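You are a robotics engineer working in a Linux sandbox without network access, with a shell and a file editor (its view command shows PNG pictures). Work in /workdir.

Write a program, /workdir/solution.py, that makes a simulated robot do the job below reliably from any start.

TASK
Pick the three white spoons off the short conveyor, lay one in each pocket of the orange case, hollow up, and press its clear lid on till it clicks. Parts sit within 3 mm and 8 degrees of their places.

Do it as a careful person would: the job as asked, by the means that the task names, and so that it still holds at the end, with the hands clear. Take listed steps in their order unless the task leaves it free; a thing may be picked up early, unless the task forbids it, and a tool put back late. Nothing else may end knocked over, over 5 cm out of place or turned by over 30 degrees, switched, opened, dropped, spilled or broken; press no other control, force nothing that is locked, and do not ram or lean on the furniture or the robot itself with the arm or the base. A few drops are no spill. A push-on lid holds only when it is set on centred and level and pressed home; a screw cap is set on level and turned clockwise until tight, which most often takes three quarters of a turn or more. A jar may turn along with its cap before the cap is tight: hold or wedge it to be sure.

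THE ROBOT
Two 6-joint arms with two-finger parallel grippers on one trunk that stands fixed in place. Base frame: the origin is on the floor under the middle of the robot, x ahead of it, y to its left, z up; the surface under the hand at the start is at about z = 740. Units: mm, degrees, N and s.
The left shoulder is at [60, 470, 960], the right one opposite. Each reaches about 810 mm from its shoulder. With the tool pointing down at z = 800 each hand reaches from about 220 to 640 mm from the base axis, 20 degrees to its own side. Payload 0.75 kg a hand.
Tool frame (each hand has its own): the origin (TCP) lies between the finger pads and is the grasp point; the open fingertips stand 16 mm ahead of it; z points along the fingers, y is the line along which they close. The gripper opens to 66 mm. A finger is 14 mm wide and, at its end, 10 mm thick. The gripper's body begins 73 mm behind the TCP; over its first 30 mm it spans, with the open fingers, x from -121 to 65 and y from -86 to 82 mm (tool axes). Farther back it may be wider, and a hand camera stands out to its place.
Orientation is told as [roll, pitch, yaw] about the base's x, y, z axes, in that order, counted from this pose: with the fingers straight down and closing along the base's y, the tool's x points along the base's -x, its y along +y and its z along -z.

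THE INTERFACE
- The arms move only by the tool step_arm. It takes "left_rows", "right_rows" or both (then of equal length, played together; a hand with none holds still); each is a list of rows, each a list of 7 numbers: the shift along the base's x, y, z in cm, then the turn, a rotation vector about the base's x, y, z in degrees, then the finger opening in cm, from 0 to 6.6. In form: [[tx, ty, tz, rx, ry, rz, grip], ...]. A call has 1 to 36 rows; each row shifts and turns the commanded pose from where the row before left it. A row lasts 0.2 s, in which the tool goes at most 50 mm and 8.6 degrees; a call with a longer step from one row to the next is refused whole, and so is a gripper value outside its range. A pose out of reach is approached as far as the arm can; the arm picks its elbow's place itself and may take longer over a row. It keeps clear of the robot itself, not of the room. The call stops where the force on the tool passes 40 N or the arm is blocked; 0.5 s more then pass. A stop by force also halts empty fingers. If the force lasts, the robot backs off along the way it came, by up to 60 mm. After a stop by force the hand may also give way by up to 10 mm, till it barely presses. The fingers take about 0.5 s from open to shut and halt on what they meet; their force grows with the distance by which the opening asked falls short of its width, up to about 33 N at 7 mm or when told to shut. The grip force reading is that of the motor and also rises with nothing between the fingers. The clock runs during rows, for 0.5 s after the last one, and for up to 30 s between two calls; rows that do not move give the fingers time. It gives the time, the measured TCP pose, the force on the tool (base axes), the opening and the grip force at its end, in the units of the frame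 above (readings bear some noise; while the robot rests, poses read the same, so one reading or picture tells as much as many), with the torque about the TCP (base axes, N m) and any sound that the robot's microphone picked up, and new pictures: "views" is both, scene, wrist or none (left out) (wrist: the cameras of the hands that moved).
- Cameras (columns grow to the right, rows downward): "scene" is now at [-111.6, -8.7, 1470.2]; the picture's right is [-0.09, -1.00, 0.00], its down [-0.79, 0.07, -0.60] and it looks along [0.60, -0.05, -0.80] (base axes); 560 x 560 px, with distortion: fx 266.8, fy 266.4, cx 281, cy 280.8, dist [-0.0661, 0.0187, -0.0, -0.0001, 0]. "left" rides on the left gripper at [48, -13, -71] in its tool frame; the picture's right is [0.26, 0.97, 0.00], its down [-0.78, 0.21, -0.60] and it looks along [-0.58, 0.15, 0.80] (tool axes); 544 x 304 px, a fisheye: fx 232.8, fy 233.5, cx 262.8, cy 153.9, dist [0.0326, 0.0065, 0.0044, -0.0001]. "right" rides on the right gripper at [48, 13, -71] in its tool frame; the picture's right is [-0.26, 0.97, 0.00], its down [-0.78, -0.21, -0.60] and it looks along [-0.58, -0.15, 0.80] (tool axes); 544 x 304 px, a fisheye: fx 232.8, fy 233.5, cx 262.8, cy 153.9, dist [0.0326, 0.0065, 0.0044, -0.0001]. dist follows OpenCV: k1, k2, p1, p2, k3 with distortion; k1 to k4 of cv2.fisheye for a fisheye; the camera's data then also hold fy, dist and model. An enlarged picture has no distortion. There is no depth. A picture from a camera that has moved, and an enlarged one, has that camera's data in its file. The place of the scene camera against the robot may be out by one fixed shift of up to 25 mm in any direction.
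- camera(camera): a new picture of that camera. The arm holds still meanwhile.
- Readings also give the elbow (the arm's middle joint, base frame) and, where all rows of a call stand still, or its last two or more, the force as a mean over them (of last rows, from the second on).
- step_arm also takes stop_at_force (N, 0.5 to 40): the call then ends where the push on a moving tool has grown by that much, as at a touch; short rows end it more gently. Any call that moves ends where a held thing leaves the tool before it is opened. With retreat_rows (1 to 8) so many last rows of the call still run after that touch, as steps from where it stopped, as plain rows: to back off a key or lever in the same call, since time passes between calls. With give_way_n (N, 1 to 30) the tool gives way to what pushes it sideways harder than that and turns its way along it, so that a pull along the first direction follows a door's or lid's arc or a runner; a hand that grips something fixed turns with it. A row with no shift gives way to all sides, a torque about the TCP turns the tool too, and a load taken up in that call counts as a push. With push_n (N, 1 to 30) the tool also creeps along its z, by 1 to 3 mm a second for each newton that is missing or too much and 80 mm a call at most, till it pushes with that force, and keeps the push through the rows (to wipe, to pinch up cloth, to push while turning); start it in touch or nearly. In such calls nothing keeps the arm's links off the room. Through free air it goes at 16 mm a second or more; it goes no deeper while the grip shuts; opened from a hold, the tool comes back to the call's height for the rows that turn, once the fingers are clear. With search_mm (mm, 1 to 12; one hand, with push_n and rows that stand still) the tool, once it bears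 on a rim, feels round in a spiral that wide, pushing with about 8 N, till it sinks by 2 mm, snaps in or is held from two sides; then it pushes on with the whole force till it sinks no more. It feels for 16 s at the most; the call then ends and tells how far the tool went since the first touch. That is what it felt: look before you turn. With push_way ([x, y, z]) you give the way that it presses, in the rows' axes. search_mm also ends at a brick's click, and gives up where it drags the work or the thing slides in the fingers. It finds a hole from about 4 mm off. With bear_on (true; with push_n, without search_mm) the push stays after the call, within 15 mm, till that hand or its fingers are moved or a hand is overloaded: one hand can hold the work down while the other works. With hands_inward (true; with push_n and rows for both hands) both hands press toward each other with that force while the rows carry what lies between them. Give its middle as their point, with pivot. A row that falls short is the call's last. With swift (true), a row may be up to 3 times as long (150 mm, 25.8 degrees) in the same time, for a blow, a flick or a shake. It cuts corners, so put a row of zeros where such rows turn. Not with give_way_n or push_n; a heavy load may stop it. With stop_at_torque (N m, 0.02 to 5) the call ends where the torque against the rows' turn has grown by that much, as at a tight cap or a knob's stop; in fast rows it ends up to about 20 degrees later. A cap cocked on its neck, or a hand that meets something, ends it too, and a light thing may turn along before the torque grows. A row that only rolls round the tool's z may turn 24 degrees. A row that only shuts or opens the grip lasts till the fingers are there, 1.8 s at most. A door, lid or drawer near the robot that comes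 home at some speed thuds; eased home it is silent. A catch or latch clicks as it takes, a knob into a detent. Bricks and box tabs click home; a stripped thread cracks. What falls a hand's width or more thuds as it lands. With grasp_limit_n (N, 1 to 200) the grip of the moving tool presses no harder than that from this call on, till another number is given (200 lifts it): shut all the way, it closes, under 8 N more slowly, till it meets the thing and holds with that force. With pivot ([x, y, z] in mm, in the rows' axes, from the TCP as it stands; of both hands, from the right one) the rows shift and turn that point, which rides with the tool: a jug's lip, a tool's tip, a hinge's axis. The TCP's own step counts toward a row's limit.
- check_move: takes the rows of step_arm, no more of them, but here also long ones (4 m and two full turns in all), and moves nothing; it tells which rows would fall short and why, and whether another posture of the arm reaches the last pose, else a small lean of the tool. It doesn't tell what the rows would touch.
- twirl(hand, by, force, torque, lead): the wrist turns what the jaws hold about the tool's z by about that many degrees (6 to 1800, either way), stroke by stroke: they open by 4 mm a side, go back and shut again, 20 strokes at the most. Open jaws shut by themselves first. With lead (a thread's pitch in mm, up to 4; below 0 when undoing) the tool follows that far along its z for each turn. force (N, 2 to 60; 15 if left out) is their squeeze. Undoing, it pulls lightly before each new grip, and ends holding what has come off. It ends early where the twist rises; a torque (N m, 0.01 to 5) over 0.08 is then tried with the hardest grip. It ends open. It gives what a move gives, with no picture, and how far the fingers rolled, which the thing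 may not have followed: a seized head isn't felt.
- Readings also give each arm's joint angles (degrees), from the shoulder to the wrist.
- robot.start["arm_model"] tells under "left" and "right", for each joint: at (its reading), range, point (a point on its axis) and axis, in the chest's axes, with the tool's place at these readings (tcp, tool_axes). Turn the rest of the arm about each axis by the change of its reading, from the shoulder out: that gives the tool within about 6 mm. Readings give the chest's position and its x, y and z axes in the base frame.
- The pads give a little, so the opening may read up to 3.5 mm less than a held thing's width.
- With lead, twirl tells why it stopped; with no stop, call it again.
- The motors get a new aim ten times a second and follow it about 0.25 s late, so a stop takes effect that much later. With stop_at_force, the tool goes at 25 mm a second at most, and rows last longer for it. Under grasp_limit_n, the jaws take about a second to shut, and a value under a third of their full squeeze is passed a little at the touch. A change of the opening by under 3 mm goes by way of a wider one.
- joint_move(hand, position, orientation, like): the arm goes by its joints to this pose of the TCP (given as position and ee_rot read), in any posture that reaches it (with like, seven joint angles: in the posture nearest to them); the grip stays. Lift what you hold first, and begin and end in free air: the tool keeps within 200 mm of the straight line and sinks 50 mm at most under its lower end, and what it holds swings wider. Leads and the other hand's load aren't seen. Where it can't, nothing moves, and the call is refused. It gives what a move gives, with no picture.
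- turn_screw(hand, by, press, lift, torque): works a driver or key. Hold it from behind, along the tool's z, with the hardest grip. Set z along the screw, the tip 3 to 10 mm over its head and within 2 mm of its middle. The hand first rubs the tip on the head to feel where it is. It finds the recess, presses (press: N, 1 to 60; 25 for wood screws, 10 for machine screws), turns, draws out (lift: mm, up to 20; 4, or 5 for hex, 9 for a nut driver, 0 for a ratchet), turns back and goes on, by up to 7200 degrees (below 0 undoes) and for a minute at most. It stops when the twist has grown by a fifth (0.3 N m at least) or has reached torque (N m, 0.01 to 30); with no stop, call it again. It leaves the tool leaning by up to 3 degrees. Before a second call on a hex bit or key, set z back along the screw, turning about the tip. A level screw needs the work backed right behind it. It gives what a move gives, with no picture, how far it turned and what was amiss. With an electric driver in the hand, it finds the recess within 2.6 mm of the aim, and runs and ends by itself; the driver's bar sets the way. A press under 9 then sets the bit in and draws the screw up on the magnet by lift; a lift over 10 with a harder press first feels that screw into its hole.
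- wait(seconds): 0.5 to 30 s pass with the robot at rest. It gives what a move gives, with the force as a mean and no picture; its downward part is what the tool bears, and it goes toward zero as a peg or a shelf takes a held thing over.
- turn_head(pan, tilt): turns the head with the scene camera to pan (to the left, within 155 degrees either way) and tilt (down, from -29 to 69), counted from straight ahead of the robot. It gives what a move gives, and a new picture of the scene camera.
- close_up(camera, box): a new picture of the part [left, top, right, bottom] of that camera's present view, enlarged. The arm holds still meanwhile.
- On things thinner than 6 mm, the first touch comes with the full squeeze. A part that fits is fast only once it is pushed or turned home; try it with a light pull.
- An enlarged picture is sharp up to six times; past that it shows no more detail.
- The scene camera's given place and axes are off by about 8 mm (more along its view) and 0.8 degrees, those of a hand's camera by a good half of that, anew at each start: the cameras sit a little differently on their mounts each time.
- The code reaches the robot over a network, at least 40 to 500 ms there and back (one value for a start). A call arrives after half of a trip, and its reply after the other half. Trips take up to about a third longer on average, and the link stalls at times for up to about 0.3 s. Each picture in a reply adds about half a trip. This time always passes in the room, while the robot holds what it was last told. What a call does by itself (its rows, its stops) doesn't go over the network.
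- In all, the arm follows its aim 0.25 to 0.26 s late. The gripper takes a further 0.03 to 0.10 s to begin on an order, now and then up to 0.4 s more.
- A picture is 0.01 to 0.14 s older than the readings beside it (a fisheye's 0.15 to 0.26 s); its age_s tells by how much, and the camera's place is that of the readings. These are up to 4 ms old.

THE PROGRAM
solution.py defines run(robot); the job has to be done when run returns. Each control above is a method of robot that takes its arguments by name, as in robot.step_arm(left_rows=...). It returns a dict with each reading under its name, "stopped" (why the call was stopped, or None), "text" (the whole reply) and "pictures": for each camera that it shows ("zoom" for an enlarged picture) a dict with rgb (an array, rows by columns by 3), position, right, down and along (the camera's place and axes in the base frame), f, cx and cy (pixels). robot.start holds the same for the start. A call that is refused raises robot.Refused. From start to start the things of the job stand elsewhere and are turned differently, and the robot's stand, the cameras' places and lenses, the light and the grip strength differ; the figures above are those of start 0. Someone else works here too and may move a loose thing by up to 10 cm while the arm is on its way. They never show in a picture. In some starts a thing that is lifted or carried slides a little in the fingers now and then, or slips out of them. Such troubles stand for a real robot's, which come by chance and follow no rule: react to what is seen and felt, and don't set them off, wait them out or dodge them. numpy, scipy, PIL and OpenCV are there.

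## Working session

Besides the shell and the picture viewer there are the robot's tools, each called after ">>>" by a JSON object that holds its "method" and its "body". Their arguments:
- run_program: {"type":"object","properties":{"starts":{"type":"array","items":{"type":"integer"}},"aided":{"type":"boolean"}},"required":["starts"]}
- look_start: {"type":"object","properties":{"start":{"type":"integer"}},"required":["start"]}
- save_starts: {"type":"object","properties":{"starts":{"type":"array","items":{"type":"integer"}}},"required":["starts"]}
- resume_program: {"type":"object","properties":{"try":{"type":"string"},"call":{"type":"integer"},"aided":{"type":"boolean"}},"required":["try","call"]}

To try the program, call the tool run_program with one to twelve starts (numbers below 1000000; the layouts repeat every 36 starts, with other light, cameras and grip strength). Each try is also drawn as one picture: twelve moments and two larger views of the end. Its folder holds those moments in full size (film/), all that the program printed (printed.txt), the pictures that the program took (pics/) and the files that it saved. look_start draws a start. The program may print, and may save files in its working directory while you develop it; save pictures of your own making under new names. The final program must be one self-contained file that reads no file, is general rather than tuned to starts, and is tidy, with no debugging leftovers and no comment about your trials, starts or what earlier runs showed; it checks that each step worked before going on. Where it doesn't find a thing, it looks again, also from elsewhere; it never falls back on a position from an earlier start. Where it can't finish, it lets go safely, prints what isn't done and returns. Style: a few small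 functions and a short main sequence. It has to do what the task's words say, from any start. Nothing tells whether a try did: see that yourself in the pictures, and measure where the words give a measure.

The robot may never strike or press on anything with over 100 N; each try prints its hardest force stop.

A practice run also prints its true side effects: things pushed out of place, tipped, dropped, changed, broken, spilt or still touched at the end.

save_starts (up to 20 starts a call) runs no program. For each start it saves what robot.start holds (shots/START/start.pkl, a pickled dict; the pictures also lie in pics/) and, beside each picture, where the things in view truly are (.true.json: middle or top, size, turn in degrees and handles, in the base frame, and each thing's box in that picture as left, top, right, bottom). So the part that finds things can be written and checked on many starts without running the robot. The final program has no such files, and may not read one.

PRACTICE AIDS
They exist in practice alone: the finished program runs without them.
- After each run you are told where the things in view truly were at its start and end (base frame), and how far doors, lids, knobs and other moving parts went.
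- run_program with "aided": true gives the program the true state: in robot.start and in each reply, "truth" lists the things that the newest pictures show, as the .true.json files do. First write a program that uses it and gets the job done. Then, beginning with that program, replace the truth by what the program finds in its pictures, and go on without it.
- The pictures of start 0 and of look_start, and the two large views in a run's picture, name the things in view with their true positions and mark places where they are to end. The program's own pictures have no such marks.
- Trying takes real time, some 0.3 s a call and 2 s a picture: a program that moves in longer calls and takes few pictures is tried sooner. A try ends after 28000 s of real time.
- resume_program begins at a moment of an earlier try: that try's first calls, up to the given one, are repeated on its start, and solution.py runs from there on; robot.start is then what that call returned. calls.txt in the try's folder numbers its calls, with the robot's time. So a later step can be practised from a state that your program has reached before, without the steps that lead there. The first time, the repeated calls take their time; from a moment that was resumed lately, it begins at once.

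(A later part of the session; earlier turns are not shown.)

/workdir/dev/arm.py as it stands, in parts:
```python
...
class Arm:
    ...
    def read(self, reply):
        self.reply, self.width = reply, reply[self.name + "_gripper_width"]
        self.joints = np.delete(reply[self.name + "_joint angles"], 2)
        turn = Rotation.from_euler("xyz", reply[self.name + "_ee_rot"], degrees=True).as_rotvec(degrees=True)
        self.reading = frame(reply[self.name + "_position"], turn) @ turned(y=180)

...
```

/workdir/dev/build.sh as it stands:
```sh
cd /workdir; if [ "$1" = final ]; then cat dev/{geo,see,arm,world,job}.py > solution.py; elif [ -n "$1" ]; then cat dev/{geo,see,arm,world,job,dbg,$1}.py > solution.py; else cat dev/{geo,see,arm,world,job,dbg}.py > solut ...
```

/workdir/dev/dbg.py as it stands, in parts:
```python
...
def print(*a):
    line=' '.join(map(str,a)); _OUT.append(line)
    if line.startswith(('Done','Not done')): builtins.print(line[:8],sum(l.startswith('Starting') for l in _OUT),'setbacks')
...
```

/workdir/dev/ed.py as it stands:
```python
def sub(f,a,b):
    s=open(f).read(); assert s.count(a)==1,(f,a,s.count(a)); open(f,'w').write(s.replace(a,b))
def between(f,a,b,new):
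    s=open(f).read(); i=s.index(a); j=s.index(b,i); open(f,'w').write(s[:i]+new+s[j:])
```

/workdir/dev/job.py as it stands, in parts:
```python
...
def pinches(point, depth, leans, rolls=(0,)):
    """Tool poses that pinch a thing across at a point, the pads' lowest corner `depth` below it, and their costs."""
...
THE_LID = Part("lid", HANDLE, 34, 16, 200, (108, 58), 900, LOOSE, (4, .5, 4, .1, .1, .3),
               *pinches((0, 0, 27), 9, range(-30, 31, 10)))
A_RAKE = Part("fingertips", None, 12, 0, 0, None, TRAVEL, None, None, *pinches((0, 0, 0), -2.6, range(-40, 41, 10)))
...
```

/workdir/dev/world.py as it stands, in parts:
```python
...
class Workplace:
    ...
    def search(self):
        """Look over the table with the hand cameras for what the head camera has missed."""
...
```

>>> {"method": "run_program", "body": {"starts": [65,37,73,61,67,68], "aided": true}}

```text
start 65: the program ran to its end; ended at 313 s after 81 calls; force stops 0; side effects: none; picture: runs/029_start65/film.png
truly, at the start (base frame, mm): spoon case middle [332.0, 282.0, 750.0], turned -109.0 degrees; long spoon middle [486.0, 332.0, 814.0], turned -95.0 degrees; long spoon middle [486.0, 85.0, 814.0], turned 44.0 degrees; long spoon middle [466.0, -14.0, 814.0], turned -91.0 degrees; case lid middle [354.0, 49.0, 757.0], turned -70.0 degrees; long scorched spoon middle [505.0, 195.0, 814.0], turned 38.0 degrees
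truly, at the end (base frame, mm): spoon case middle [332.0, 282.0, 750.0], turned -109.0 degrees; long spoon middle [397.0, 305.0, 760.0], turned -14.0 degrees; long spoon middle [486.0, 85.0, 814.0], turned 44.0 degrees; long spoon middle [466.0, -14.0, 814.0], turned -91.0 degrees; case lid middle [354.0, 49.0, 757.0], turned -70.0 degrees; long scorched spoon middle [505.0, 195.0, 814.0], turned 38.0 degrees; door lever middle [672.0, 761.0, 1021.0], turned to -0.0 degrees (shut 0.0, open 40.0)
truly, parts that move: door lever turns from 0 (shut) to 40 (open) degrees: -0 at the start, -0 to -0 on the way, -0 at the end
Not done 10 setbacks

start 37: the program ran to its end; ended at 441 s after 184 calls; force stops 0; side effects: none; picture: runs/029_start37/film.png
truly, at the start (base frame, mm): spoon case middle [325.0, 54.0, 750.0], turned 75.0 degrees; long spoon middle [504.0, 137.0, 814.0], turned -62.0 degrees; long spoon middle [481.0, -85.0, 814.0], turned 162.0 degrees; long spoon middle [519.0, -179.0, 814.0], turned 132.0 degrees; case lid middle [341.0, -258.0, 757.0], turned 95.0 degrees; long scorched spoon middle [505.0, -5.0, 814.0], turned 38.0 degrees; long scorched spoon middle [500.0, -300.0, 814.0], turned -160.0 degrees
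truly, at the end (base frame, mm): spoon case middle [326.0, 59.0, 750.0], turned 74.0 degrees; long spoon middle [339.0, 117.0, 758.0], turned 161.0 degrees; long spoon middle [325.0, 59.0, 758.0], turned 164.0 degrees; long spoon middle [309.0, 0.0, 758.0], turned 166.0 degrees; case lid middle [341.0, -258.0, 757.0], turned 95.0 degrees; long scorched spoon middle [500.0, -300.0, 814.0], turned -160.0 degrees; door lever middle [672.0, 561.0, 1021.0], turned to -0.0 degrees (shut 0.0, open 40.0)
truly, parts that move: door lever turns from 0 (shut) to 40 (open) degrees: -0 at the start, -0 to -0 on the way, -0 at the end
Done spo 4 setbacks

start 73: the program ran to its end; ended at 618 s after 209 calls; force stops 0; side effects: none; picture: runs/029_start73/film.png
truly, at the start (base frame, mm): spoon case middle [325.0, 54.0, 750.0], turned 75.0 degrees; long spoon middle [504.0, 137.0, 814.0], turned -62.0 degrees; long spoon middle [481.0, -85.0, 814.0], turned 162.0 degrees; long spoon middle [519.0, -179.0, 814.0], turned 132.0 degrees; case lid middle [341.0, -258.0, 757.0], turned 95.0 degrees; long scorched spoon middle [500.0, -300.0, 814.0], turned -160.0 degrees; long scorched spoon middle [505.0, -5.0, 814.0], turned 38.0 degrees
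truly, at the end (base frame, mm): spoon case middle [333.0, 45.0, 750.0], turned 75.0 degrees; long spoon middle [346.0, 103.0, 758.0], turned 165.0 degrees; long spoon middle [320.0, -14.0, 765.0], turned -176.0 degrees; long spoon middle [519.0, -179.0, 814.0], turned 132.0 degrees; case lid middle [341.0, -258.0, 757.0], turned 95.0 degrees; long scorched spoon middle [500.0, -300.0, 814.0], turned -160.0 degrees; door lever middle [672.0, 561.0, 1021.0], turned to -0.0 degrees (shut 0.0, open 40.0)
truly, parts that move: door lever turns from 0 (shut) to 40 (open) degrees: -0 at the start, -0 to -0 on the way, -0 at the end
Not done 11 setbacks

start 61: the program ran to its end; ended at 509 s after 230 calls; force stops 0; side effects: none; picture: runs/029_start61/film.png
truly, at the start (base frame, mm): spoon case middle [344.0, 144.0, 750.0], turned 87.0 degrees; long spoon middle [473.0, 246.0, 814.0], turned -164.0 degrees; long spoon middle [489.0, -29.0, 814.0], turned -111.0 degrees; long spoon middle [502.0, -126.0, 814.0], turned -155.0 degrees; case lid middle [329.0, -132.0, 757.0], turned -80.0 degrees; long scorched spoon middle [505.0, 95.0, 814.0], turned 38.0 degrees; long scorched spoon middle [500.0, -200.0, 814.0], turned -160.0 degrees
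truly, at the end (base frame, mm): spoon case middle [351.0, 145.0, 750.0], turned 88.0 degrees; long spoon middle [352.0, 206.0, 758.0], turned 177.0 degrees; long spoon middle [348.0, 85.0, 758.0], turned 178.0 degrees; long spoon middle [351.0, 145.0, 758.0], turned 177.0 degrees; case lid middle [329.0, -132.0, 757.0], turned -80.0 degrees; door lever middle [672.0, 661.0, 1021.0], turned to -0.0 degrees (shut 0.0, open 40.0); long scorched spoon middle [500.0, -200.0, 814.0], turned -160.0 degrees
truly, parts that move: door lever turns from 0 (shut) to 40 (open) degrees: -0 at the start, -0 to -0 on the way, -0 at the end
Done spo 5 setbacks

start 67: the program ran to its end; ended at 423 s after 155 calls; force stops 0; side effects: none; picture: runs/029_start67/film.png
truly, at the start (base frame, mm): spoon case middle [336.0, 213.0, 750.0], turned 72.0 degrees; long spoon middle [520.0, 205.0, 814.0], turned -108.0 degrees; long spoon middle [503.0, 3.0, 814.0], turned 26.0 degrees; long spoon middle [497.0, -98.0, 814.0], turned -111.0 degrees; case lid middle [370.0, -85.0, 757.0], turned -113.0 degrees; long scorched spoon middle [505.0, 95.0, 814.0], turned 38.0 degrees; long scorched spoon middle [500.0, -200.0, 814.0], turned -160.0 degrees
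truly, at the end (base frame, mm): spoon case middle [336.0, 213.0, 750.0], turned 72.0 degrees; long spoon middle [354.0, 271.0, 758.0], turned 162.0 degrees; long spoon middle [317.0, 155.0, 758.0], turned 162.0 degrees; long spoon middle [336.0, 213.0, 758.0], turned 162.0 degrees; case lid middle [398.0, -38.0, 757.0], turned -114.0 degrees; door lever middle [672.0, 661.0, 1021.0], turned to -0.0 degrees (shut 0.0, open 40.0); long scorched spoon middle [500.0, -200.0, 814.0], turned -160.0 degrees
truly, parts that move: door lever turns from 0 (shut) to 40 (open) degrees: -0 at the start, -0 to -0 on the way, -0 at the end
Done spo 0 setbacks

start 68: the program ran to its end; ended at 550 s after 186 calls; force stops 0; side effects: none; picture: runs/029_start68/film.png
truly, at the start (base frame, mm): spoon case middle [352.0, 167.0, 750.0], turned -73.0 degrees; long spoon middle [501.0, 242.0, 814.0], turned 106.0 degrees; long spoon middle [502.0, 69.0, 814.0], turned 163.0 degrees; long spoon middle [496.0, -15.0, 814.0], turned -81.0 degrees; case lid middle [328.0, -142.0, 757.0], turned -102.0 degrees; long scorched spoon middle [505.0, 145.0, 814.0], turned 38.0 degrees; long scorched spoon middle [500.0, -150.0, 814.0], turned -160.0 degrees
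truly, at the end (base frame, mm): spoon case middle [346.0, 155.0, 750.0], turned -79.0 degrees; long spoon middle [353.0, 169.0, 759.0], turned -70.0 degrees; long spoon middle [502.0, 69.0, 814.0], turned 163.0 degrees; long spoon middle [496.0, -15.0, 814.0], turned -81.0 degrees; case lid middle [328.0, -142.0, 757.0], turned -102.0 degrees; door lever middle [672.0, 712.0, 1021.0], turned to -0.0 degrees (shut 0.0, open 40.0); long scorched spoon middle [505.0, 145.0, 814.0], turned 38.0 degrees; long scorched spoon middle [500.0, -150.0, 814.0], turned -160.0 degrees
truly, parts that move: door lever turns from 0 (shut) to 40 (open) degrees: -0 at the start, -0 to -0 on the way, -0 at the end
Not done 10 setbacks
```

```bash
cd /workdir; for s in 65 73 68; do echo == $s; cut -c1-230 runs/029_start$s/dbg.txt | sed -n '/rehearsed/,$p' | grep -v "spoon case (" | sed 's/ lid ([^)]*)//; s/ case ([^)]*)//' | head -48; done
```

```text
== 65
    rehearsed drop 52
  # 53 151.4  thud
Starting the step again: rehearsal
survey 57 154.7 [(485, 88, 809, 45), (464, -9, 810, -92), (403, 318, 740, -52)] set() true [397.0, 305.0, 760.0] y-14.0 t27
Starting the step again: no hand reaches the thing that has to be slid
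survey 60 154.7 [(485, 88, 809, 45), (464, -9, 810, -92), (403, 318, 740, -52)] set() true [397.0, 305.0, 760.0] y-14.0 t27
Starting the step again: no hand reaches the thing that has to be slid
survey 63 154.7 [(485, 88, 809, 45), (464, -9, 810, -92), (403, 318, 740, -52)] set() true [397.0, 305.0, 760.0] y-14.0 t27
Starting the step again: no hand reaches the thing that has to be slid
survey 66 154.7 [(485, 88, 809, 45), (464, -9, 810, -92), (403, 318, 740, -52)] set() true [397.0, 305.0, 760.0] y-14.0 t27
Starting the step again: no hand reaches the thing that has to be slid
survey 69 154.7 [(485, 88, 809, 45), (464, -9, 810, -92), (403, 318, 740, -52)] set() true [397.0, 305.0, 760.0] y-14.0 t27
Starting the step again: no hand reaches the thing that has to be slid
survey 72 154.7 [(485, 88, 809, 45), (464, -9, 810, -92), (403, 318, 740, -52)] set() true [397.0, 305.0, 760.0] y-14.0 t27
Starting the step again: no hand reaches the thing that has to be slid
survey 75 154.7 [(485, 88, 809, 45), (464, -9, 810, -92), (396, 315, 757, -71)] set() true [397.0, 305.0, 760.0] y-14.0 t27
Starting the step again: no hand reaches the thing that has to be slid
survey 78 154.7 [(485, 88, 809, 45), (464, -9, 810, -92), (396, 316, 757, -73)] set() true [397.0, 305.0, 760.0] y-14.0 t27
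Starting the step again: no hand reaches the thing that has to be slid
survey 81 154.7 [(485, 88, 809, 45), (464, -9, 810, -92), (396, 315, 757, -71)] set() true [397.0, 305.0, 760.0] y-14.0 t27
Starting the step again: no hand reaches the thing that has to be slid
Not done: 0 of 3 spoons are in their pockets, and the lid is not pressed on.
== 73
    rehearsed drop 84
  # 85 239.9  thud
Starting the step again: rehearsal
survey 89 246.4 [(516, -168, 810, 133), (305, -4, 757, -176)] {2} true [305.0, -9.0, 765.0] y-177.0 t180
plan 89 spoon left cost 0.2 from (304.9 -4.4 757.0 y-176.5 r0.0 p-0.0) lean -0 roll 0 to (328.0 57.6 754.0 y165.0 r0.1 p-0.1) 1
    91 long spoon (306.8 -5.4 755.9 y-176.4 r0.0 p-0.0) d [ 1.9 -1.  -1.1  0. ] 0.67 true [305.0, -9.0, 765.0] y-177.0 t180
    93 long spoon (307.7 -5.3 754.2 y-176.2 r2.3 p2.0) d [ 0.9  0.1 -1.7  0.3] 0.73 true [305.0, -9.0, 765.0] y-177.0 t180
      settle 96 3 [ 0.2 -1.   5.5 -0.4 -0.1 -0. ] [2.1, -5.6, 1.6]
Starting the step again: something holds the fingers up
survey 102 285.6 [(516, -168, 810, 133), (305, -5, 757, -176)] {2} true [305.0, -9.0, 765.0] y-177.0 t180
plan 102 spoon right cost 0.4 from (305.5 -5.3 757.0 y-176.4 r0.0 p-0.0) lean -10 roll 0 to (313.1 -1.1 754.1 y165.0 r0.1 p-0.1) 0
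    104 long spoon (307.2 -7.1 756.2 y-177.1 r0.0 p-0.0) d [ 1.7 -1.8 -0.8 -0.7] 0.73 true [305.0, -9.0, 765.0] y-177.0 t180
    106 long spoon (308.1 -6.5 754.4 y-177.5 r-1.6 p2.3) d [ 0.9  0.6 -1.8 -0.4] 0.72 true [305.0, -9.0, 765.0] y-177.0 t180
      settle 110 4 [ 0.9  1.8  3.6  0.5 -0.2 -0.1] [1.9, 5.6, -1.6]
Starting the step again: the fingers missed the spoon
survey 118 329.5 [(516, -168, 810, 133), (312, 1, 757, -171)] {2} true [312.0, -3.0, 765.0] y-171.0 t180
plan 118 spoon left cost 0.6 from (311.7 0.9 756.8 y-171.0 r0.0 p-0.0) lean -20 roll 0 to (329.6 57.7 754.0 y164.6 r0.0 p-0.1) 1
    120 long spoon (312.7 0.1 755.9 y-170.5 r0.0 p-0.0) d [ 0.9 -0.8 -0.9  0.5] 0.70 true [312.0, -3.0, 765.0] y-171.0 t180
    122 long spoon (314.3 0.1 754.4 y-169.7 r1.5 p2.5) d [ 1.6 -0.  -1.5  0.8] 0.76 true [312.0, -3.0, 765.0] y-171.0 t180
      settle 125 3 [ 0.9 -1.5  5.  -0.2 -0.4 -0. ] [2.2, -5.5, 1.6]
Starting the step again: something holds the fingers up
survey 131 370.9 [(516, -168, 810, 133), (315, -1, 757, -170)] {2} true [314.0, -5.0, 765.0] y-170.0 t180
plan 131 spoon left cost 0.5 from (314.5 -0.9 756.8 y-170.3 r0.0 p-0.0) lean -0 roll 0 to (331.5 55.8 754.0 y165.3 r0.1 p-0.1) 1
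    134 long spoon (316.7 -1.1 755.7 y-169.0 r0.0 p-0.0) d [ 2.2 -0.2 -1.1  1.3] 0.63 true [314.0, -5.0, 765.0] y-170.0 t180
    136 long spoon (316.8 -1.2 754.1 y-168.7 r-2.5 p-1.4) d [ 0.1 -0.1 -1.6  0.3] 0.64 true [314.0, -5.0, 765.0] y-170.0 t180
      settle 139 3 [ 0.9 -0.2  5.5 -0.2 -0.1  0.1] [-0.6, 2.5, 1.1]
Starting the step again: something holds the fingers up
survey 145 415.1 [(516, -168, 810, 133), (315, -2, 757, -170)] {2} true [315.0, -7.0, 765.0] y-170.0 t180
plan 145 spoon left cost 0.4 from (315.4 -2.5 756.8 y-170.4 r0.0 p-0.0) lean -0 roll 0 to (332.3 54.2 754.0 y165.4 r0.1 p-0.1) 1
    147 long spoon (317.4 -4.1 755.8 y-169.4 r0.0 p-0.0) d [ 2.  -1.7 -1.1  1. ] 0.70 true [315.0, -7.0, 765.0] y-170.0 t180
    149 long spoon (318.2 -3.8 754.3 y-169.2 r2.3 p2.1) d [ 0.8  0.3 -1.5  0.2] 0.73 true [315.0, -7.0, 765.0] y-170.0 t180
      settle 152 3 [ 0.9 -1.4  5.5 -0.2  0.  -0. ] [-1.7, 1.6, 1.3]
Starting the step again: something holds the fingers up
survey 158 453.3 [(516, -168, 810, 133), (317, -5, 757, -170)] {2} true [317.0, -10.0, 765.0] y-170.0 t180
plan 158 spoon left cost 0.2 from (317.1 -4.9 756.8 y-170.4 r0.0 p-0.0) lean -0 roll 0 to (334.0 51.6 753.9 y165.5 r0.1 p-0.1) 1
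    160 long spoon (318.8 -6.4 755.4 y-169.9 r0.0 p-0.0) d [ 1.7 -1.5 -1.4  0.5] 0.74 true [317.0, -10.0, 765.0] y-170.0 t180
    162 long spoon (319.8 -6.6 753.9 y-169.1 r1.9 p2.1) d [ 1.  -0.2 -1.5  0.8] 0.74 true [317.0, -10.0, 765.0] y-170.0 t180
      settle 165 3 [ 0.6 -0.3  5.8 -0.2  0.   0.2] [-0.2, -0.4, -0.9]
Starting the step again: something holds the fingers up
survey 171 493.7 [(516, -168, 810, 133), (317, -5, 757, -170)] {2} true [317.0, -10.0, 765.0] y-170.0 t180
plan 171 spoon left cost 0.2 from (317.1 -5.3 756.8 y-170.2 r0.0 p-0.0) lean -0 roll 0 to (334.1 51.4 753.9 y165.6 r0.0 p-0.1) 1
    173 long spoon (319.3 -7.0 755.6 y-169.6 r0.0 p-0.0) d [ 2.2 -1.7 -1.2  0.6] 0.70 true [317.0, -10.0, 765.0] y-170.0 t180
    175 long spoon (319.9 -6.6 753.9 y-169.3 r0.9 p1.7) d [ 0.6  0.4 -1.7  0.3] 0.73 true [317.0, -10.0, 765.0] y-170.0 t180
      settle 178 3 [ 1.6 -1.   5.7 -0.3 -0.2  0.2] [2.0, -1.2, 0.9]
Starting the step again: something holds the fingers up
survey 184 534.9 [(516, -168, 810, 133), (318, -8, 757, -170)] {2} true [318.0, -12.0, 765.0] y-170.0 t180
plan 184 spoon left cost 0.2 from (318.2 -7.6 756.8 y-170.1 r0.0 p-0.0) lean -0 roll 0 to (335.1 49.2 754.0 y165.6 r0.0 p-0.1) 1
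    186 long spoon (320.2 -9.2 755.6 y-169.4 r0.0 p-0.0) d [ 2.  -1.6 -1.2  0.7] 0.70 true [318.0, -12.0, 765.0] y-170.0 t180
== 68
    rehearsed drop 68
  # 69 216.4  thud
Starting the step again: rehearsal
survey 73 220.9 [(306, 198, 757, 7), (493, -13, 810, -81), (498, 70, 810, 163)] set() true [306.0, 197.0, 765.0] y7.0 t0
plan 73 spoon left cost -0.1 from (305.8 197.6 756.9 y6.6 r0.0 p0.0) lean -0 roll 0 to (326.8 222.2 753.9 y12.3 r-0.1 p0.1) 0
    75 long spoon (303.9 196.5 759.0 y6.7 r0.0 p0.0) d [-1.9 -1.1  2.1  0.1] 0.90 true [306.0, 197.0, 765.0] y7.0 t0
    77 long spoon (304.4 196.7 761.1 y6.9 r0.0 p0.8) d [0.5 0.2 2.1 0.2] 0.93 true [306.0, 197.0, 765.0] y7.0 t0
      settle 78 1 [-0.8 -1.  -0.3 -0.4 -0.2 -0.3] [-0.2, -1.2, 2.4]
    gripped 79 33.1 6.7
    rehearsed drop 81
  # 82 255.4  thud
Starting the step again: rehearsal
survey 86 258.3 [(348, 245, 757, 13), (493, -13, 810, -81), (498, 70, 810, 163)] set() true [348.0, 245.0, 765.0] y13.0 t0
plan 86 spoon left cost 0.1 from (347.8 245.0 756.9 y12.6 r0.0 p0.0) lean -10 roll 0 to (326.6 222.3 754.0 y12.4 r-0.1 p0.0) 0
    88 long spoon (347.3 245.1 758.4 y12.6 r0.0 p0.0) d [-0.5  0.1  1.5 -0. ] 0.85 true [348.0, 245.0, 765.0] y13.0 t0
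    90 long spoon (347.0 244.8 761.1 y12.8 r0.4 p0.5) d [-0.3 -0.3  2.8  0.2] 0.93 true [348.0, 245.0, 765.0] y13.0 t0
      settle 91 1 [-0.1  0.4  0.2 -0.1 -0.3 -0.2] [0.4, -0.5, 2.6]
    gripped 92 33.0 7.6
    rehearsed drop 94
  # 95 289.6  thud
Starting the step again: rehearsal
survey 99 292.9 [(343, 177, 757, -38), (493, -13, 810, -81), (498, 70, 810, 163)] set() true [346.0, 177.0, 762.0] y-38.0 t9
plan 99 spoon left cost 2.4 from (343.2 177.2 756.7 y-37.7 r0.0 p0.0) lean 10 roll 4 to (326.8 222.3 753.9 y12.3 r-0.1 p0.1) 0
    101 long spoon (343.3 177.2 756.3 y-38.6 r0.0 p0.0) d [ 0.1  0.1 -0.4 -0.9] 0.89 true [346.0, 177.0, 762.0] y-38.0 t9
    103 long spoon (343.9 177.2 756.5 y-38.7 r-3.0 p-3.0) d [ 0.6 -0.   0.2  0. ] 0.92 true [346.0, 177.0, 762.0] y-38.0 t9
      settle 108 5 [ 0.7  0.3  1.3  0.1 -0.2  0.2] [0.4, 1.0, 17.0]
Starting the step again: the fingers missed the spoon
survey 116 336.5 [(348, 179, 757, -46), (493, -13, 810, -81), (498, 70, 810, 163)] set() true [351.0, 179.0, 759.0] y-46.0 t15
plan 116 spoon left cost 0.3 from (347.8 179.0 757.0 y-45.5 r0.0 p0.0) lean -10 roll 0 to (330.8 221.6 753.9 y11.9 r-0.1 p0.0) 0
    118 long spoon (349.5 179.0 756.1 y-45.6 r0.0 p0.0) d [ 1.7  0.  -0.8 -0. ] 0.89 true [351.0, 179.0, 759.0] y-46.0 t15
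    120 long spoon (350.7 179.5 755.4 y-46.0 r13.1 p-0.7) d [ 1.2  0.5 -0.8 -0.5] 0.93 true [351.0, 179.0, 759.0] y-46.0 t15
      settle 123 3 [ 0.7 -1.9  4.3 -0.2 -0.5  0. ] [0.2, -1.0, -2.4]
Starting the step again: the fingers missed the spoon
survey 131 380.6 [(493, -13, 810, -81), (498, 70, 810, 163), (347, 176, 757, -61)] set() true [350.0, 177.0, 759.0] y-61.0 t8
plan 131 spoon left cost -0.3 from (346.5 176.4 757.0 y-61.3 r0.0 p0.0) lean -10 roll 0 to (330.9 221.3 754.0 y11.9 r-0.1 p0.1) 0
    133 long spoon (348.3 177.1 756.3 y-60.4 r0.0 p0.0) d [ 1.8  0.7 -0.7  0.9] 0.89 true [350.0, 177.0, 759.0] y-61.0 t8
    135 long spoon (349.2 177.1 755.4 y-60.7 r7.3 p-0.8) d [ 0.9  0.  -1.  -0.3] 0.93 true [350.0, 177.0, 759.0] y-61.0 t8
      settle 138 3 [ 1.9 -2.1  4.5 -0.4 -0.5  0.2] [-1.6, 1.3, -0.3]
Starting the step again: something holds the fingers up
survey 144 417.7 [(349, 174, 757, -61), (493, -13, 810, -81), (498, 70, 810, 163)] set() true [352.0, 175.0, 759.0] y-62.0 t8
plan 144 spoon left cost -0.2 from (348.6 174.4 757.0 y-61.0 r0.0 p0.0) lean 10 roll 0 to (333.2 219.2 754.0 y11.9 r-0.1 p0.1) 0
    146 long spoon (349.4 174.2 756.1 y-61.1 r0.0 p0.0) d [ 0.9 -0.2 -0.9 -0.1] 0.63 true [352.0, 175.0, 759.0] y-62.0 t8
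    148 long spoon (350.4 174.3 755.0 y-61.1 r1.8 p-1.0) d [ 0.9  0.1 -1.  -0. ] 0.75 true [352.0, 175.0, 759.0] y-62.0 t8
      settle 151 3 [ 0.5 -0.1  4.5  0.  -0.3  0. ] [-0.2, 0.0, 4.2]
Starting the step again: the fingers missed the spoon
survey 159 461.9 [(493, -13, 810, -81), (498, 70, 810, 163), (348, 172, 757, -61)] set() true [352.0, 173.0, 759.0] y-61.0 t7
plan 159 spoon left cost 3.8 from (347.8 172.3 757.0 y-61.0 r0.0 p0.0) lean 10 roll 0 to (333.2 217.4 754.0 y11.5 r-0.1 p0.1) 0
    161 long spoon (348.6 172.4 756.0 y-60.6 r0.0 p0.0) d [ 0.8  0.  -0.9  0.5] 0.72 true [352.0, 173.0, 759.0] y-61.0 t7
```

```bash
cd /workdir; cat > dev/p9.py <<'EOF'
import re,glob,sys
n=0;c=0
for f in sorted(glob.glob('/workdir/runs/02[3-8]_start*/dbg.txt')):
    t=open(f).read(); n+=1
    for blk in t.split('\nplan ')[1:]:
        c+=' spoon ' in blk[:20] and 'gripped' in blk
        if 'left the tool' in blk or 'does not look' in blk:
            g=re.search(r'gripped (\d+)',blk); m=re.search(r'# (\d+) \S+ stopped in row (\d+).*?(thud)?\n',blk)
            if not g or not m: continue
            s=re.search(r'survey.*',blk); h=blk.split('\n')[0]
            print(f[14:25],h.split()[1],'from',re.search(r'from \((\S+ \S+ \S+)',h)[1],'to',re.search(r'to \((\S+ \S+ \S+)',h)[1],'call+',int(m[1])-int(g[1]),'row',m[2],m[3] or '',s and (re.search(r'\[\(.*\)\]',s[0]) or [''])[0] if 'spoon' in h else re.search(r'lid (\(\S+ \S+ \S+|False)',s[0])[1] if s else '')
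print(n,c)
EOF
python3 dev/p9.py
```

```text
026_start57 spoon from 533.9 -63.9 810.0 to 404.0 71.6 754.1 call+ 1 row 4  [(534, -63, 810)]
026_start57 spoon from 539.4 -159.0 809.9 to 404.0 71.7 754.1 call+ 1 row 4  [(538, -159, 810)]
027_start50 spoon from 492.9 -123.1 810.0 to 306.0 -5.0 740.0 call+ 1 row 5  [(467, -121, 810), (538, -10, 810)]
027_start50 lid from 346.7 -168.6 740.0 to 330.0 -20.0 740.0 call+ 1 row 11  (317.3 -167.8 740.0
027_start50 lid from 317.3 -167.8 740.0 to 330.0 -35.0 740.0 call+ 1 row 12  
027_start51 spoon from 472.7 159.8 810.0 to 334.9 66.4 754.1 call+ 1 row 5  [(470, 167, 810)]
027_start55 lid from 320.8 -126.2 740.0 to 327.7 90.1 755.0 call+ 1 row 12  (315.1 -124.0 740.0
027_start61 spoon from 490.9 -27.6 809.9 to 345.7 81.9 754.1 call+ 2 row 20 thud [(342, 89, 754)]
028_start50 spoon from 460.6 25.6 810.0 to 356.2 72.2 754.0 call+ 2 row 7  [(458, -1, 810)]
028_start65 spoon from 321.5 225.0 754.1 to 352.2 338.6 754.0 call+ 12 row 2  [(464, -9, 810), (336, 225, 754), (301, 227, 754)]
028_start65 spoon from 375.1 196.9 754.1 to 341.6 309.3 753.9 call+ 1 row 9  [(464, -9, 810), (362, 202, 754), (460, 133, 810)]
028_start65 spoon from 361.6 201.8 753.9 to 343.1 307.2 753.9 call+ 1 row 8  [(464, -9, 810), (460, 133, 810), (352, 209, 754)]
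028_start72 lid from 391.9 -154.3 740.0 to 371.1 71.9 755.1 call+ 1 row 8  (394.6 -154.3 740.0
42 180
```

```bash
cd /workdir/dev; export OMP_NUM_THREADS=1; for s in 37 61; do cut -c1-200 ../runs/029_start$s/dbg.txt | grep "Starting\|^survey" | sed 's/ lid ([^)]*)//; s/ case ([^)]*)//'; done; python3 - <<'EOF'
from ed import *
sub('job.py',"*pinches((0, 0, 27), 9, range(-30, 31, 10)))","*pinches((0, 0, 27), 9, range(-10, 41, 10)))")
EOF
(python3 t9.py $(seq 0 17) > /tmp/a.txt & python3 t9.py $(seq 18 35) > /tmp/b.txt; wait); cat /tmp/a.txt /tmp/b.txt | sed 's/ .*| LID\(.*| LID\)/ LID\1/' | awk '{n=$1; i=index($0,"LID"); print n, (i? substr($0,i):$0)}'
```

```text
survey 42 100.3 [(500, 140, 810, -61), (480, -77, 810, 163), (516, -168, 810, 133)] set()
survey 70 166.4 [(480, -77, 810, 163), (516, -168, 810, 133)] {2}
Starting the step again: rehearsal
survey 84 204.9 [(337, -23, 757, -172), (517, -168, 810, 133)] {2} true [333.0, -27.0, 765.0] y-172.0 t0
Starting the step again: rehearsal
survey 100 249.8 [(309, 66, 757, 178), (517, -168, 810, 133)] {2} true [306.0, 63.0, 763.0] y176.0 t8
Starting the step again: stopped in row 5 (left hand): the held thing left the tool; the commanded pose is now the measured one
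survey 117 291.0 [(310, 68, 757, -179), (516, -168, 810, 133)] {2} true [309.0, 66.0, 760.0] y-180.0 t4
Starting the step again: rehearsal
survey 134 333.9 [(332, 85, 757, 143), (517, -168, 810, 133)] {2} true [328.0, 81.0, 765.0] y141.0 t0
survey 158 384.9 [(517, -168, 810, 133)] {1, 2}
survey 184 438.8 [] {0, 1, 2}
survey 42 98.2 [(472, 243, 810, -163), (491, -28, 810, -113), (505, -122, 810, -154)] set()
Starting the step again: rehearsal
survey 57 147.6 [(336, 200, 757, 161), (491, -28, 810, -113), (505, -122, 810, -154)] set() true [332.0, 203.0, 76
Starting the step again: rehearsal
survey 74 186.4 [(332, 195, 757, -170), (491, -28, 810, -113), (505, -122, 810, -154)] set() true [328.0, 198.0, 7
Starting the step again: the fingers missed the spoon
survey 91 226.5 [(345, 200, 757, -177), (491, -28, 810, -113), (505, -122, 810, -154)] set() true [345.0, 205.0, 7
Starting the step again: rehearsal
survey 107 264.9 [(344, 199, 757, 142), (491, -28, 810, -113), (505, -122, 810, -155)] set() true [340.0, 202.0, 
Starting the step again: the spoon has not gone down into its pocket
survey 129 309.8 [(358, 201, 757, 178), (491, -28, 810, -113), (505, -122, 810, -154)] set() true [356.0, 205.0, 7
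survey 153 353.9 [(491, -28, 810, -113), (505, -122, 810, -154)] {2}
survey 173 398.6 [(307, 11, 740, -173), (491, -28, 810, -113)] {2}
survey 198 448.8 [(491, -28, 810, -113)] {1, 2}
survey 230 507.0 [] {0, 1, 2}
0 LID r lean30 1.2 5
1 LID r lean-10 0.5 6
2 LID l lean30 2.3 6
3 LID l lean40 1.7 6
4 LID r lean-10 0.6 5
5 LID r lean30 0.8 5
6 LID r lean-0 1.6 (356, -82, 740, -103)->(327, -35, 740, -90) | LID l lean10 -0.4 6
7 LID r lean-0 0.0 6
8 LID r lean20 0.7 5
9 LID l lean-0 -0.8 7
10 LID r lean-0 1.8 (347, -103, 740, -104)->(315, -65, 740, -90) | LID l lean10 -0.2 7
11 LID r lean20 0.8 5
12 LID r lean-0 0.4 6
13 LID r lean30 1.1 6
14 LID r lean-0 2.1 (345, -172, 740, -118)->(315, -95, 740, -90) | LID l lean20 0.2 9
15 LID r lean10 0.1 5
16 LIDE r lean10 1.5 (512, -65, 810, -52) [ 0. 33.] | l lean-30 1.3 | LID r lean20 0.8 7
17 LID r lean-0 1.7 (419, -64, 740, -98)->(365, -35, 740, -90) | LID l lean10 -0.3 7
18 LIDE r lean40 2.9 (545, -42, 810, -72) [-48.   0.] | l lean30 1.2 | LID r lean10 0.3 6
19 LID r lean20 0.3 6
20 LID r lean10 1.7 (350, -210, 740, 108)->(315, -50, 740, 90) | LID l lean10 -0.4 8
21 LID r lean30 1.2 6
22 LID r lean10 0.5 5
23 LID l lean10 -0.2 8
24 LID r lean-0 2.0 (405, -101, 740, -106)->(365, -65, 740, -90) | LID l lean20 -0.0 8
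25 LID l lean30 0.9 6
26 LID l lean10 -0.2 6
27 LID r lean-0 1.9 (346, -144, 740, -119)->(315, -65, 740, -90) | LID l lean10 -0.2 6
28 LID r lean20 2.5 6
29 LID l lean-0 -0.6 7
30 LID r lean20 0.6 4
31 LID r lean-0 1.5 (370, -85, 740, -113)->(327, -35, 740, -90) | LID l lean10 -0.4 9
32 LID r lean-0 1.7 (328, -142, 740, -102)->(315, -50, 740, -90) | LID l lean10 -0.3 6
33 LID r lean-0 3.3 (422, -170, 740, -62)->(365, -110, 740, -90) | LID l lean30 1.2 7
34 LIDE r lean30 2.6 (540, -67, 810, -59) [ 0. 63.] | l lean-30 1.3 | LID l lean20 0.3 5
35 LID r lean-0 2.1 (420, -181, 740, -108)->(365, -80, 740, -90) | LID l lean20 0.3 8
```

```bash
cd /workdir/dev; sed -i 's/9, range(-10, 41, 10)))/9, range(-30, 31, 10)))/' job.py; bash build.sh; sed -i 's/9, range(-30, 31, 10)))/9, range(-10, 31, 10)))/' job.py; export OMP_NUM_THREADS=1; python3 t9.py 2 3 28 33
```

```text
1083 solution.py
2 l lean-0 -0.3 | l lean40 0.9 | r lean30 roll4 5.5 (542, -93, 810, -66)->(509, 10, 810, -90) | l lean30 0.8 | LID l lean30 2.3 5
3 l lean-0 -0.5 | l lean20 -0.0 | l lean30 2.5 (554, 24, 810, 163)->(521, 130, 810, 180) | l lean-0 0.0 | LID r lean10 1.8 (373, -141, 740, 90)->(365, -50, 740, 90) | LID l lean10 -0.2 6
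28 drag [-14.  -6.  -7.] 0.0 | l lean-0 -0.2 | r lean10 0.3 | r lean-20 2.8 (497, -3, 810, -147)->(303, -50, 740, 180) | l lean-0 0.4 | LID r lean20 2.5 6
33 drag [-6. -2. -3.] 0.0 | l lean-0 -0.2 | r lean30 0.8 | r lean10 2.4 (552, -125, 810, 161)->(365, -20, 740, 165) | l lean10 0.2 | LID r lean-0 3.3 (422, -170, 740, -62)->(365, -110, 740, -90) | LID l lean30 1.2 5
```

>>> {"method": "run_program", "body": {"starts": [72], "aided": true}}

```text
start 72: the program ran to its end; ended at 451 s after 175 calls; force stops 0; side effects: none; picture: runs/030_start72/film.png
truly, at the start (base frame, mm): spoon case middle [417.0, 81.0, 750.0], turned 116.0 degrees; long spoon middle [556.0, 189.0, 814.0], turned -52.0 degrees; long spoon middle [550.0, -5.0, 814.0], turned 162.0 degrees; long spoon middle [525.0, -105.0, 814.0], turned -65.0 degrees; case lid middle [398.0, -163.0, 757.0], turned -105.0 degrees; long scorched spoon middle [550.0, -200.0, 814.0], turned -160.0 degrees; long scorched spoon middle [555.0, 95.0, 814.0], turned 38.0 degrees
truly, at the end (base frame, mm): spoon case middle [389.0, 65.0, 750.0], turned 105.0 degrees; long spoon middle [374.0, 122.0, 758.0], turned -166.0 degrees; long spoon middle [388.0, 65.0, 758.0], turned -165.0 degrees; long spoon middle [405.0, 6.0, 758.0], turned -165.0 degrees; case lid middle [389.0, 65.0, 771.0], turned -75.0 degrees; long scorched spoon middle [550.0, -200.0, 814.0], turned -160.0 degrees; door lever middle [722.0, 661.0, 1021.0], turned to -0.0 degrees (shut 0.0, open 40.0)
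truly, parts that move: door lever turns from 0 (shut) to 40 (open) degrees: -0 at the start, -0 to -0 on the way, -0 at the end
Done: th 1 setbacks
```

```bash
cd /workdir; sed -n '/plan .* lid/,$p' runs/030_start72/dbg.txt | cut -c1-220; grep -n Starting runs/030_start72/dbg.txt; cat dev/j.py
```

```text
plan 134 lid right cost 1.6 from (400.6 -158.1 740.0 y76.2 r-0.0 p-0.0) lean -30 roll 0 to (394.8 69.8 755.2 y105.3 r-0.1 p-0.0) 0
    136 case lid (400.9 -158.4 740.4 y75.2 r0.0 p0.0) d [ 0.3 -0.2  0.4 -1. ] 0.45 true [398.0, -163.0, 757.0] y-105.0 t0
    138 case lid (401.1 -157.7 739.4 y75.1 r0.5 p-0.6) d [ 0.2  0.6 -1.  -0.1] 0.84 true [398.0, -163.0, 757.0] y-105.0 t0
      settle 139 1 [-0.8  0.   0.6 -0.1  0.   0.3] [-4.3, -3.1, 3.3]
    gripped 142 15.0 26.3
  # 143 380.9 stopped in row 11 (right hand): the held thing left the tool; the commanded pose is now th 
Starting the step again: stopped in row 11 (right hand): the held thing left the tool; the commanded pose is now the measured one
survey 148 387.1 case (394.8 69.8 740.2 y105.3 r-0.1 p-0.0) lid (392.2 -160.9 740.0 y76.8 r-0.0 p0.0) [] {0, 1, 2}
plan 148 lid right cost 1.8 from (392.2 -160.9 740.0 y76.8 r-0.0 p0.0) lean -30 roll 0 to (394.8 69.8 755.2 y105.3 r-0.1 p-0.0) 0
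    150 case lid (392.7 -160.9 740.2 y75.7 r0.0 p0.0) d [ 0.6 -0.   0.3 -1.1] 0.45 true [390.0, -166.0, 757.0] y-104.0 t0
    152 case lid (392.6 -160.7 739.6 y75.4 r-0.0 p-0.5) d [-0.1  0.3 -0.6 -0.3] 0.77 true [390.0, -166.0, 757.0] y-104.0 t0
      settle 153 1 [-0.6  0.   0.1 -0.2 -0.   0. ] [-4.3, -3.3, 3.6]
    gripped 154 15.2 26.0
    157 held case lid [-0.9 -0.   1.   0.   0.   0. ] 0.58 true [414.0, 3.0, 876.0] y-75.0 t1
    157 spoon case (393.6 70.6 737.5 y105.2 r-0.1 p-0.0) d [-1.2  0.8 -2.6 -0.1] 0.61 true [393.0, 67.0, 750.0] y105.0 t0
    159 held case lid [-0.  0.  0.  0.  0.  0.] 0.58 true [392.0, 63.0, 831.0] y-74.0 t0
    159 spoon case (394.0 70.3 738.0 y105.3 r-0.1 p-0.0) d [ 0.4 -0.4  0.5  0. ] 0.52 true [393.0, 67.0, 750.0] y105.0 t0
      settle 161 2 [-0.1  0.8 -0.2 -0.  -0.3 -0.1] [-10.8, -10.4, 1.2]
      settle 163 2 [1.1 1.  1.5 0.4 0.  0. ] [4.7, 5.9, -3.6]
    hooked 166 [-1. -1.] [-2.2  1.7  1.3 -0.1  0.4 -0.2] [8.5, 8.9, -2.3] true [391.0, 66.0, 750.0] y105.0 t0 lid [ 0.  0. 23.] 0.0 t0
  # 168 438.0  snap
    pressed 169 True [[6.6, 4.5, 15.2], [9.7, 7.9, 18.6]] [1.3, -0.3, 1.5] true [390.0, 66.0, 750.0] y105.0 t0 lid [ 0.  0. 21.] 0.0 t0
survey 175 450.4 case (390.5 69.0 739.9 y105.0 r0.3 p0.0) lid (390.4 67.5 754.9 y101.8 r0.3 p0.1) [] {0, 1, 2}
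Done: the three white spoons are in the case and its lid has clicked on.
55:Starting the step again: stopped in row 11 (right hand): the held thing left the tool; the commanded pose is now the measured one
"""judge from the last truth: j.py RUNPREFIX"""
import pickle,sys,glob,numpy as np,re
for d in sorted(glob.glob(f'/workdir/runs/{sys.argv[1]}*')):
    L=pickle.load(open(d+'/log.pkl','rb')); tr=next((r['truth'] for k,kw,r in L[::-1] if r.get('truth')),None); t0=L[0][2].get('truth')
    o=''
    if tr:
        c=[t for t in tr if t['name']=='spoon case'][0]; a=np.radians(c['yaw']); R=np.array([[np.cos(a),np.sin(a)],[-np.sin(a),np.cos(a)]]); c0=[t for t in t0 if t['name']=='spoon case'][0]
        for t in tr:
            if t['name']=='long spoon':
                e=R@np.subtract(t['centre'],c['centre'])[:2]; k=round(e[0]/60); o+=f" [{e[0]-60*k:+.1f} {e[1]:+.1f} z{t['centre'][2]:.0f} y{(t['yaw']-c['yaw']-90+180)%360-180:.0f} t{t['tilt']}]"
            if t['name']=='case lid': o+=f" lid z{t['centre'][2]:.0f}"
        o+=f" case moved {np.linalg.norm(np.subtract(c['centre'],c0['centre'])):.0f} {c['yaw']-c0['yaw']:.0f}"
    T=open(d+'/dbg.txt').read().splitlines()
    print(d.split('/')[-1],T[-1][:8],o)
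    for i,l in enumerate(T):
        if l.startswith('Starting'): print('     ',l[25:70],'|',T[i-1].strip()[:150])
        elif l.startswith('  #') and 'snap' not in l: print('     ',l.strip()[:130])
```

```bash
cd /workdir/dev; bash build.sh; rm -f ../runs/029_*/log.pkl; grep -n "range(-10, 31" job.py
```

```text
1083 solution.py
18:               *pinches((0, 0, 27), 9, range(-10, 31, 10)))
```

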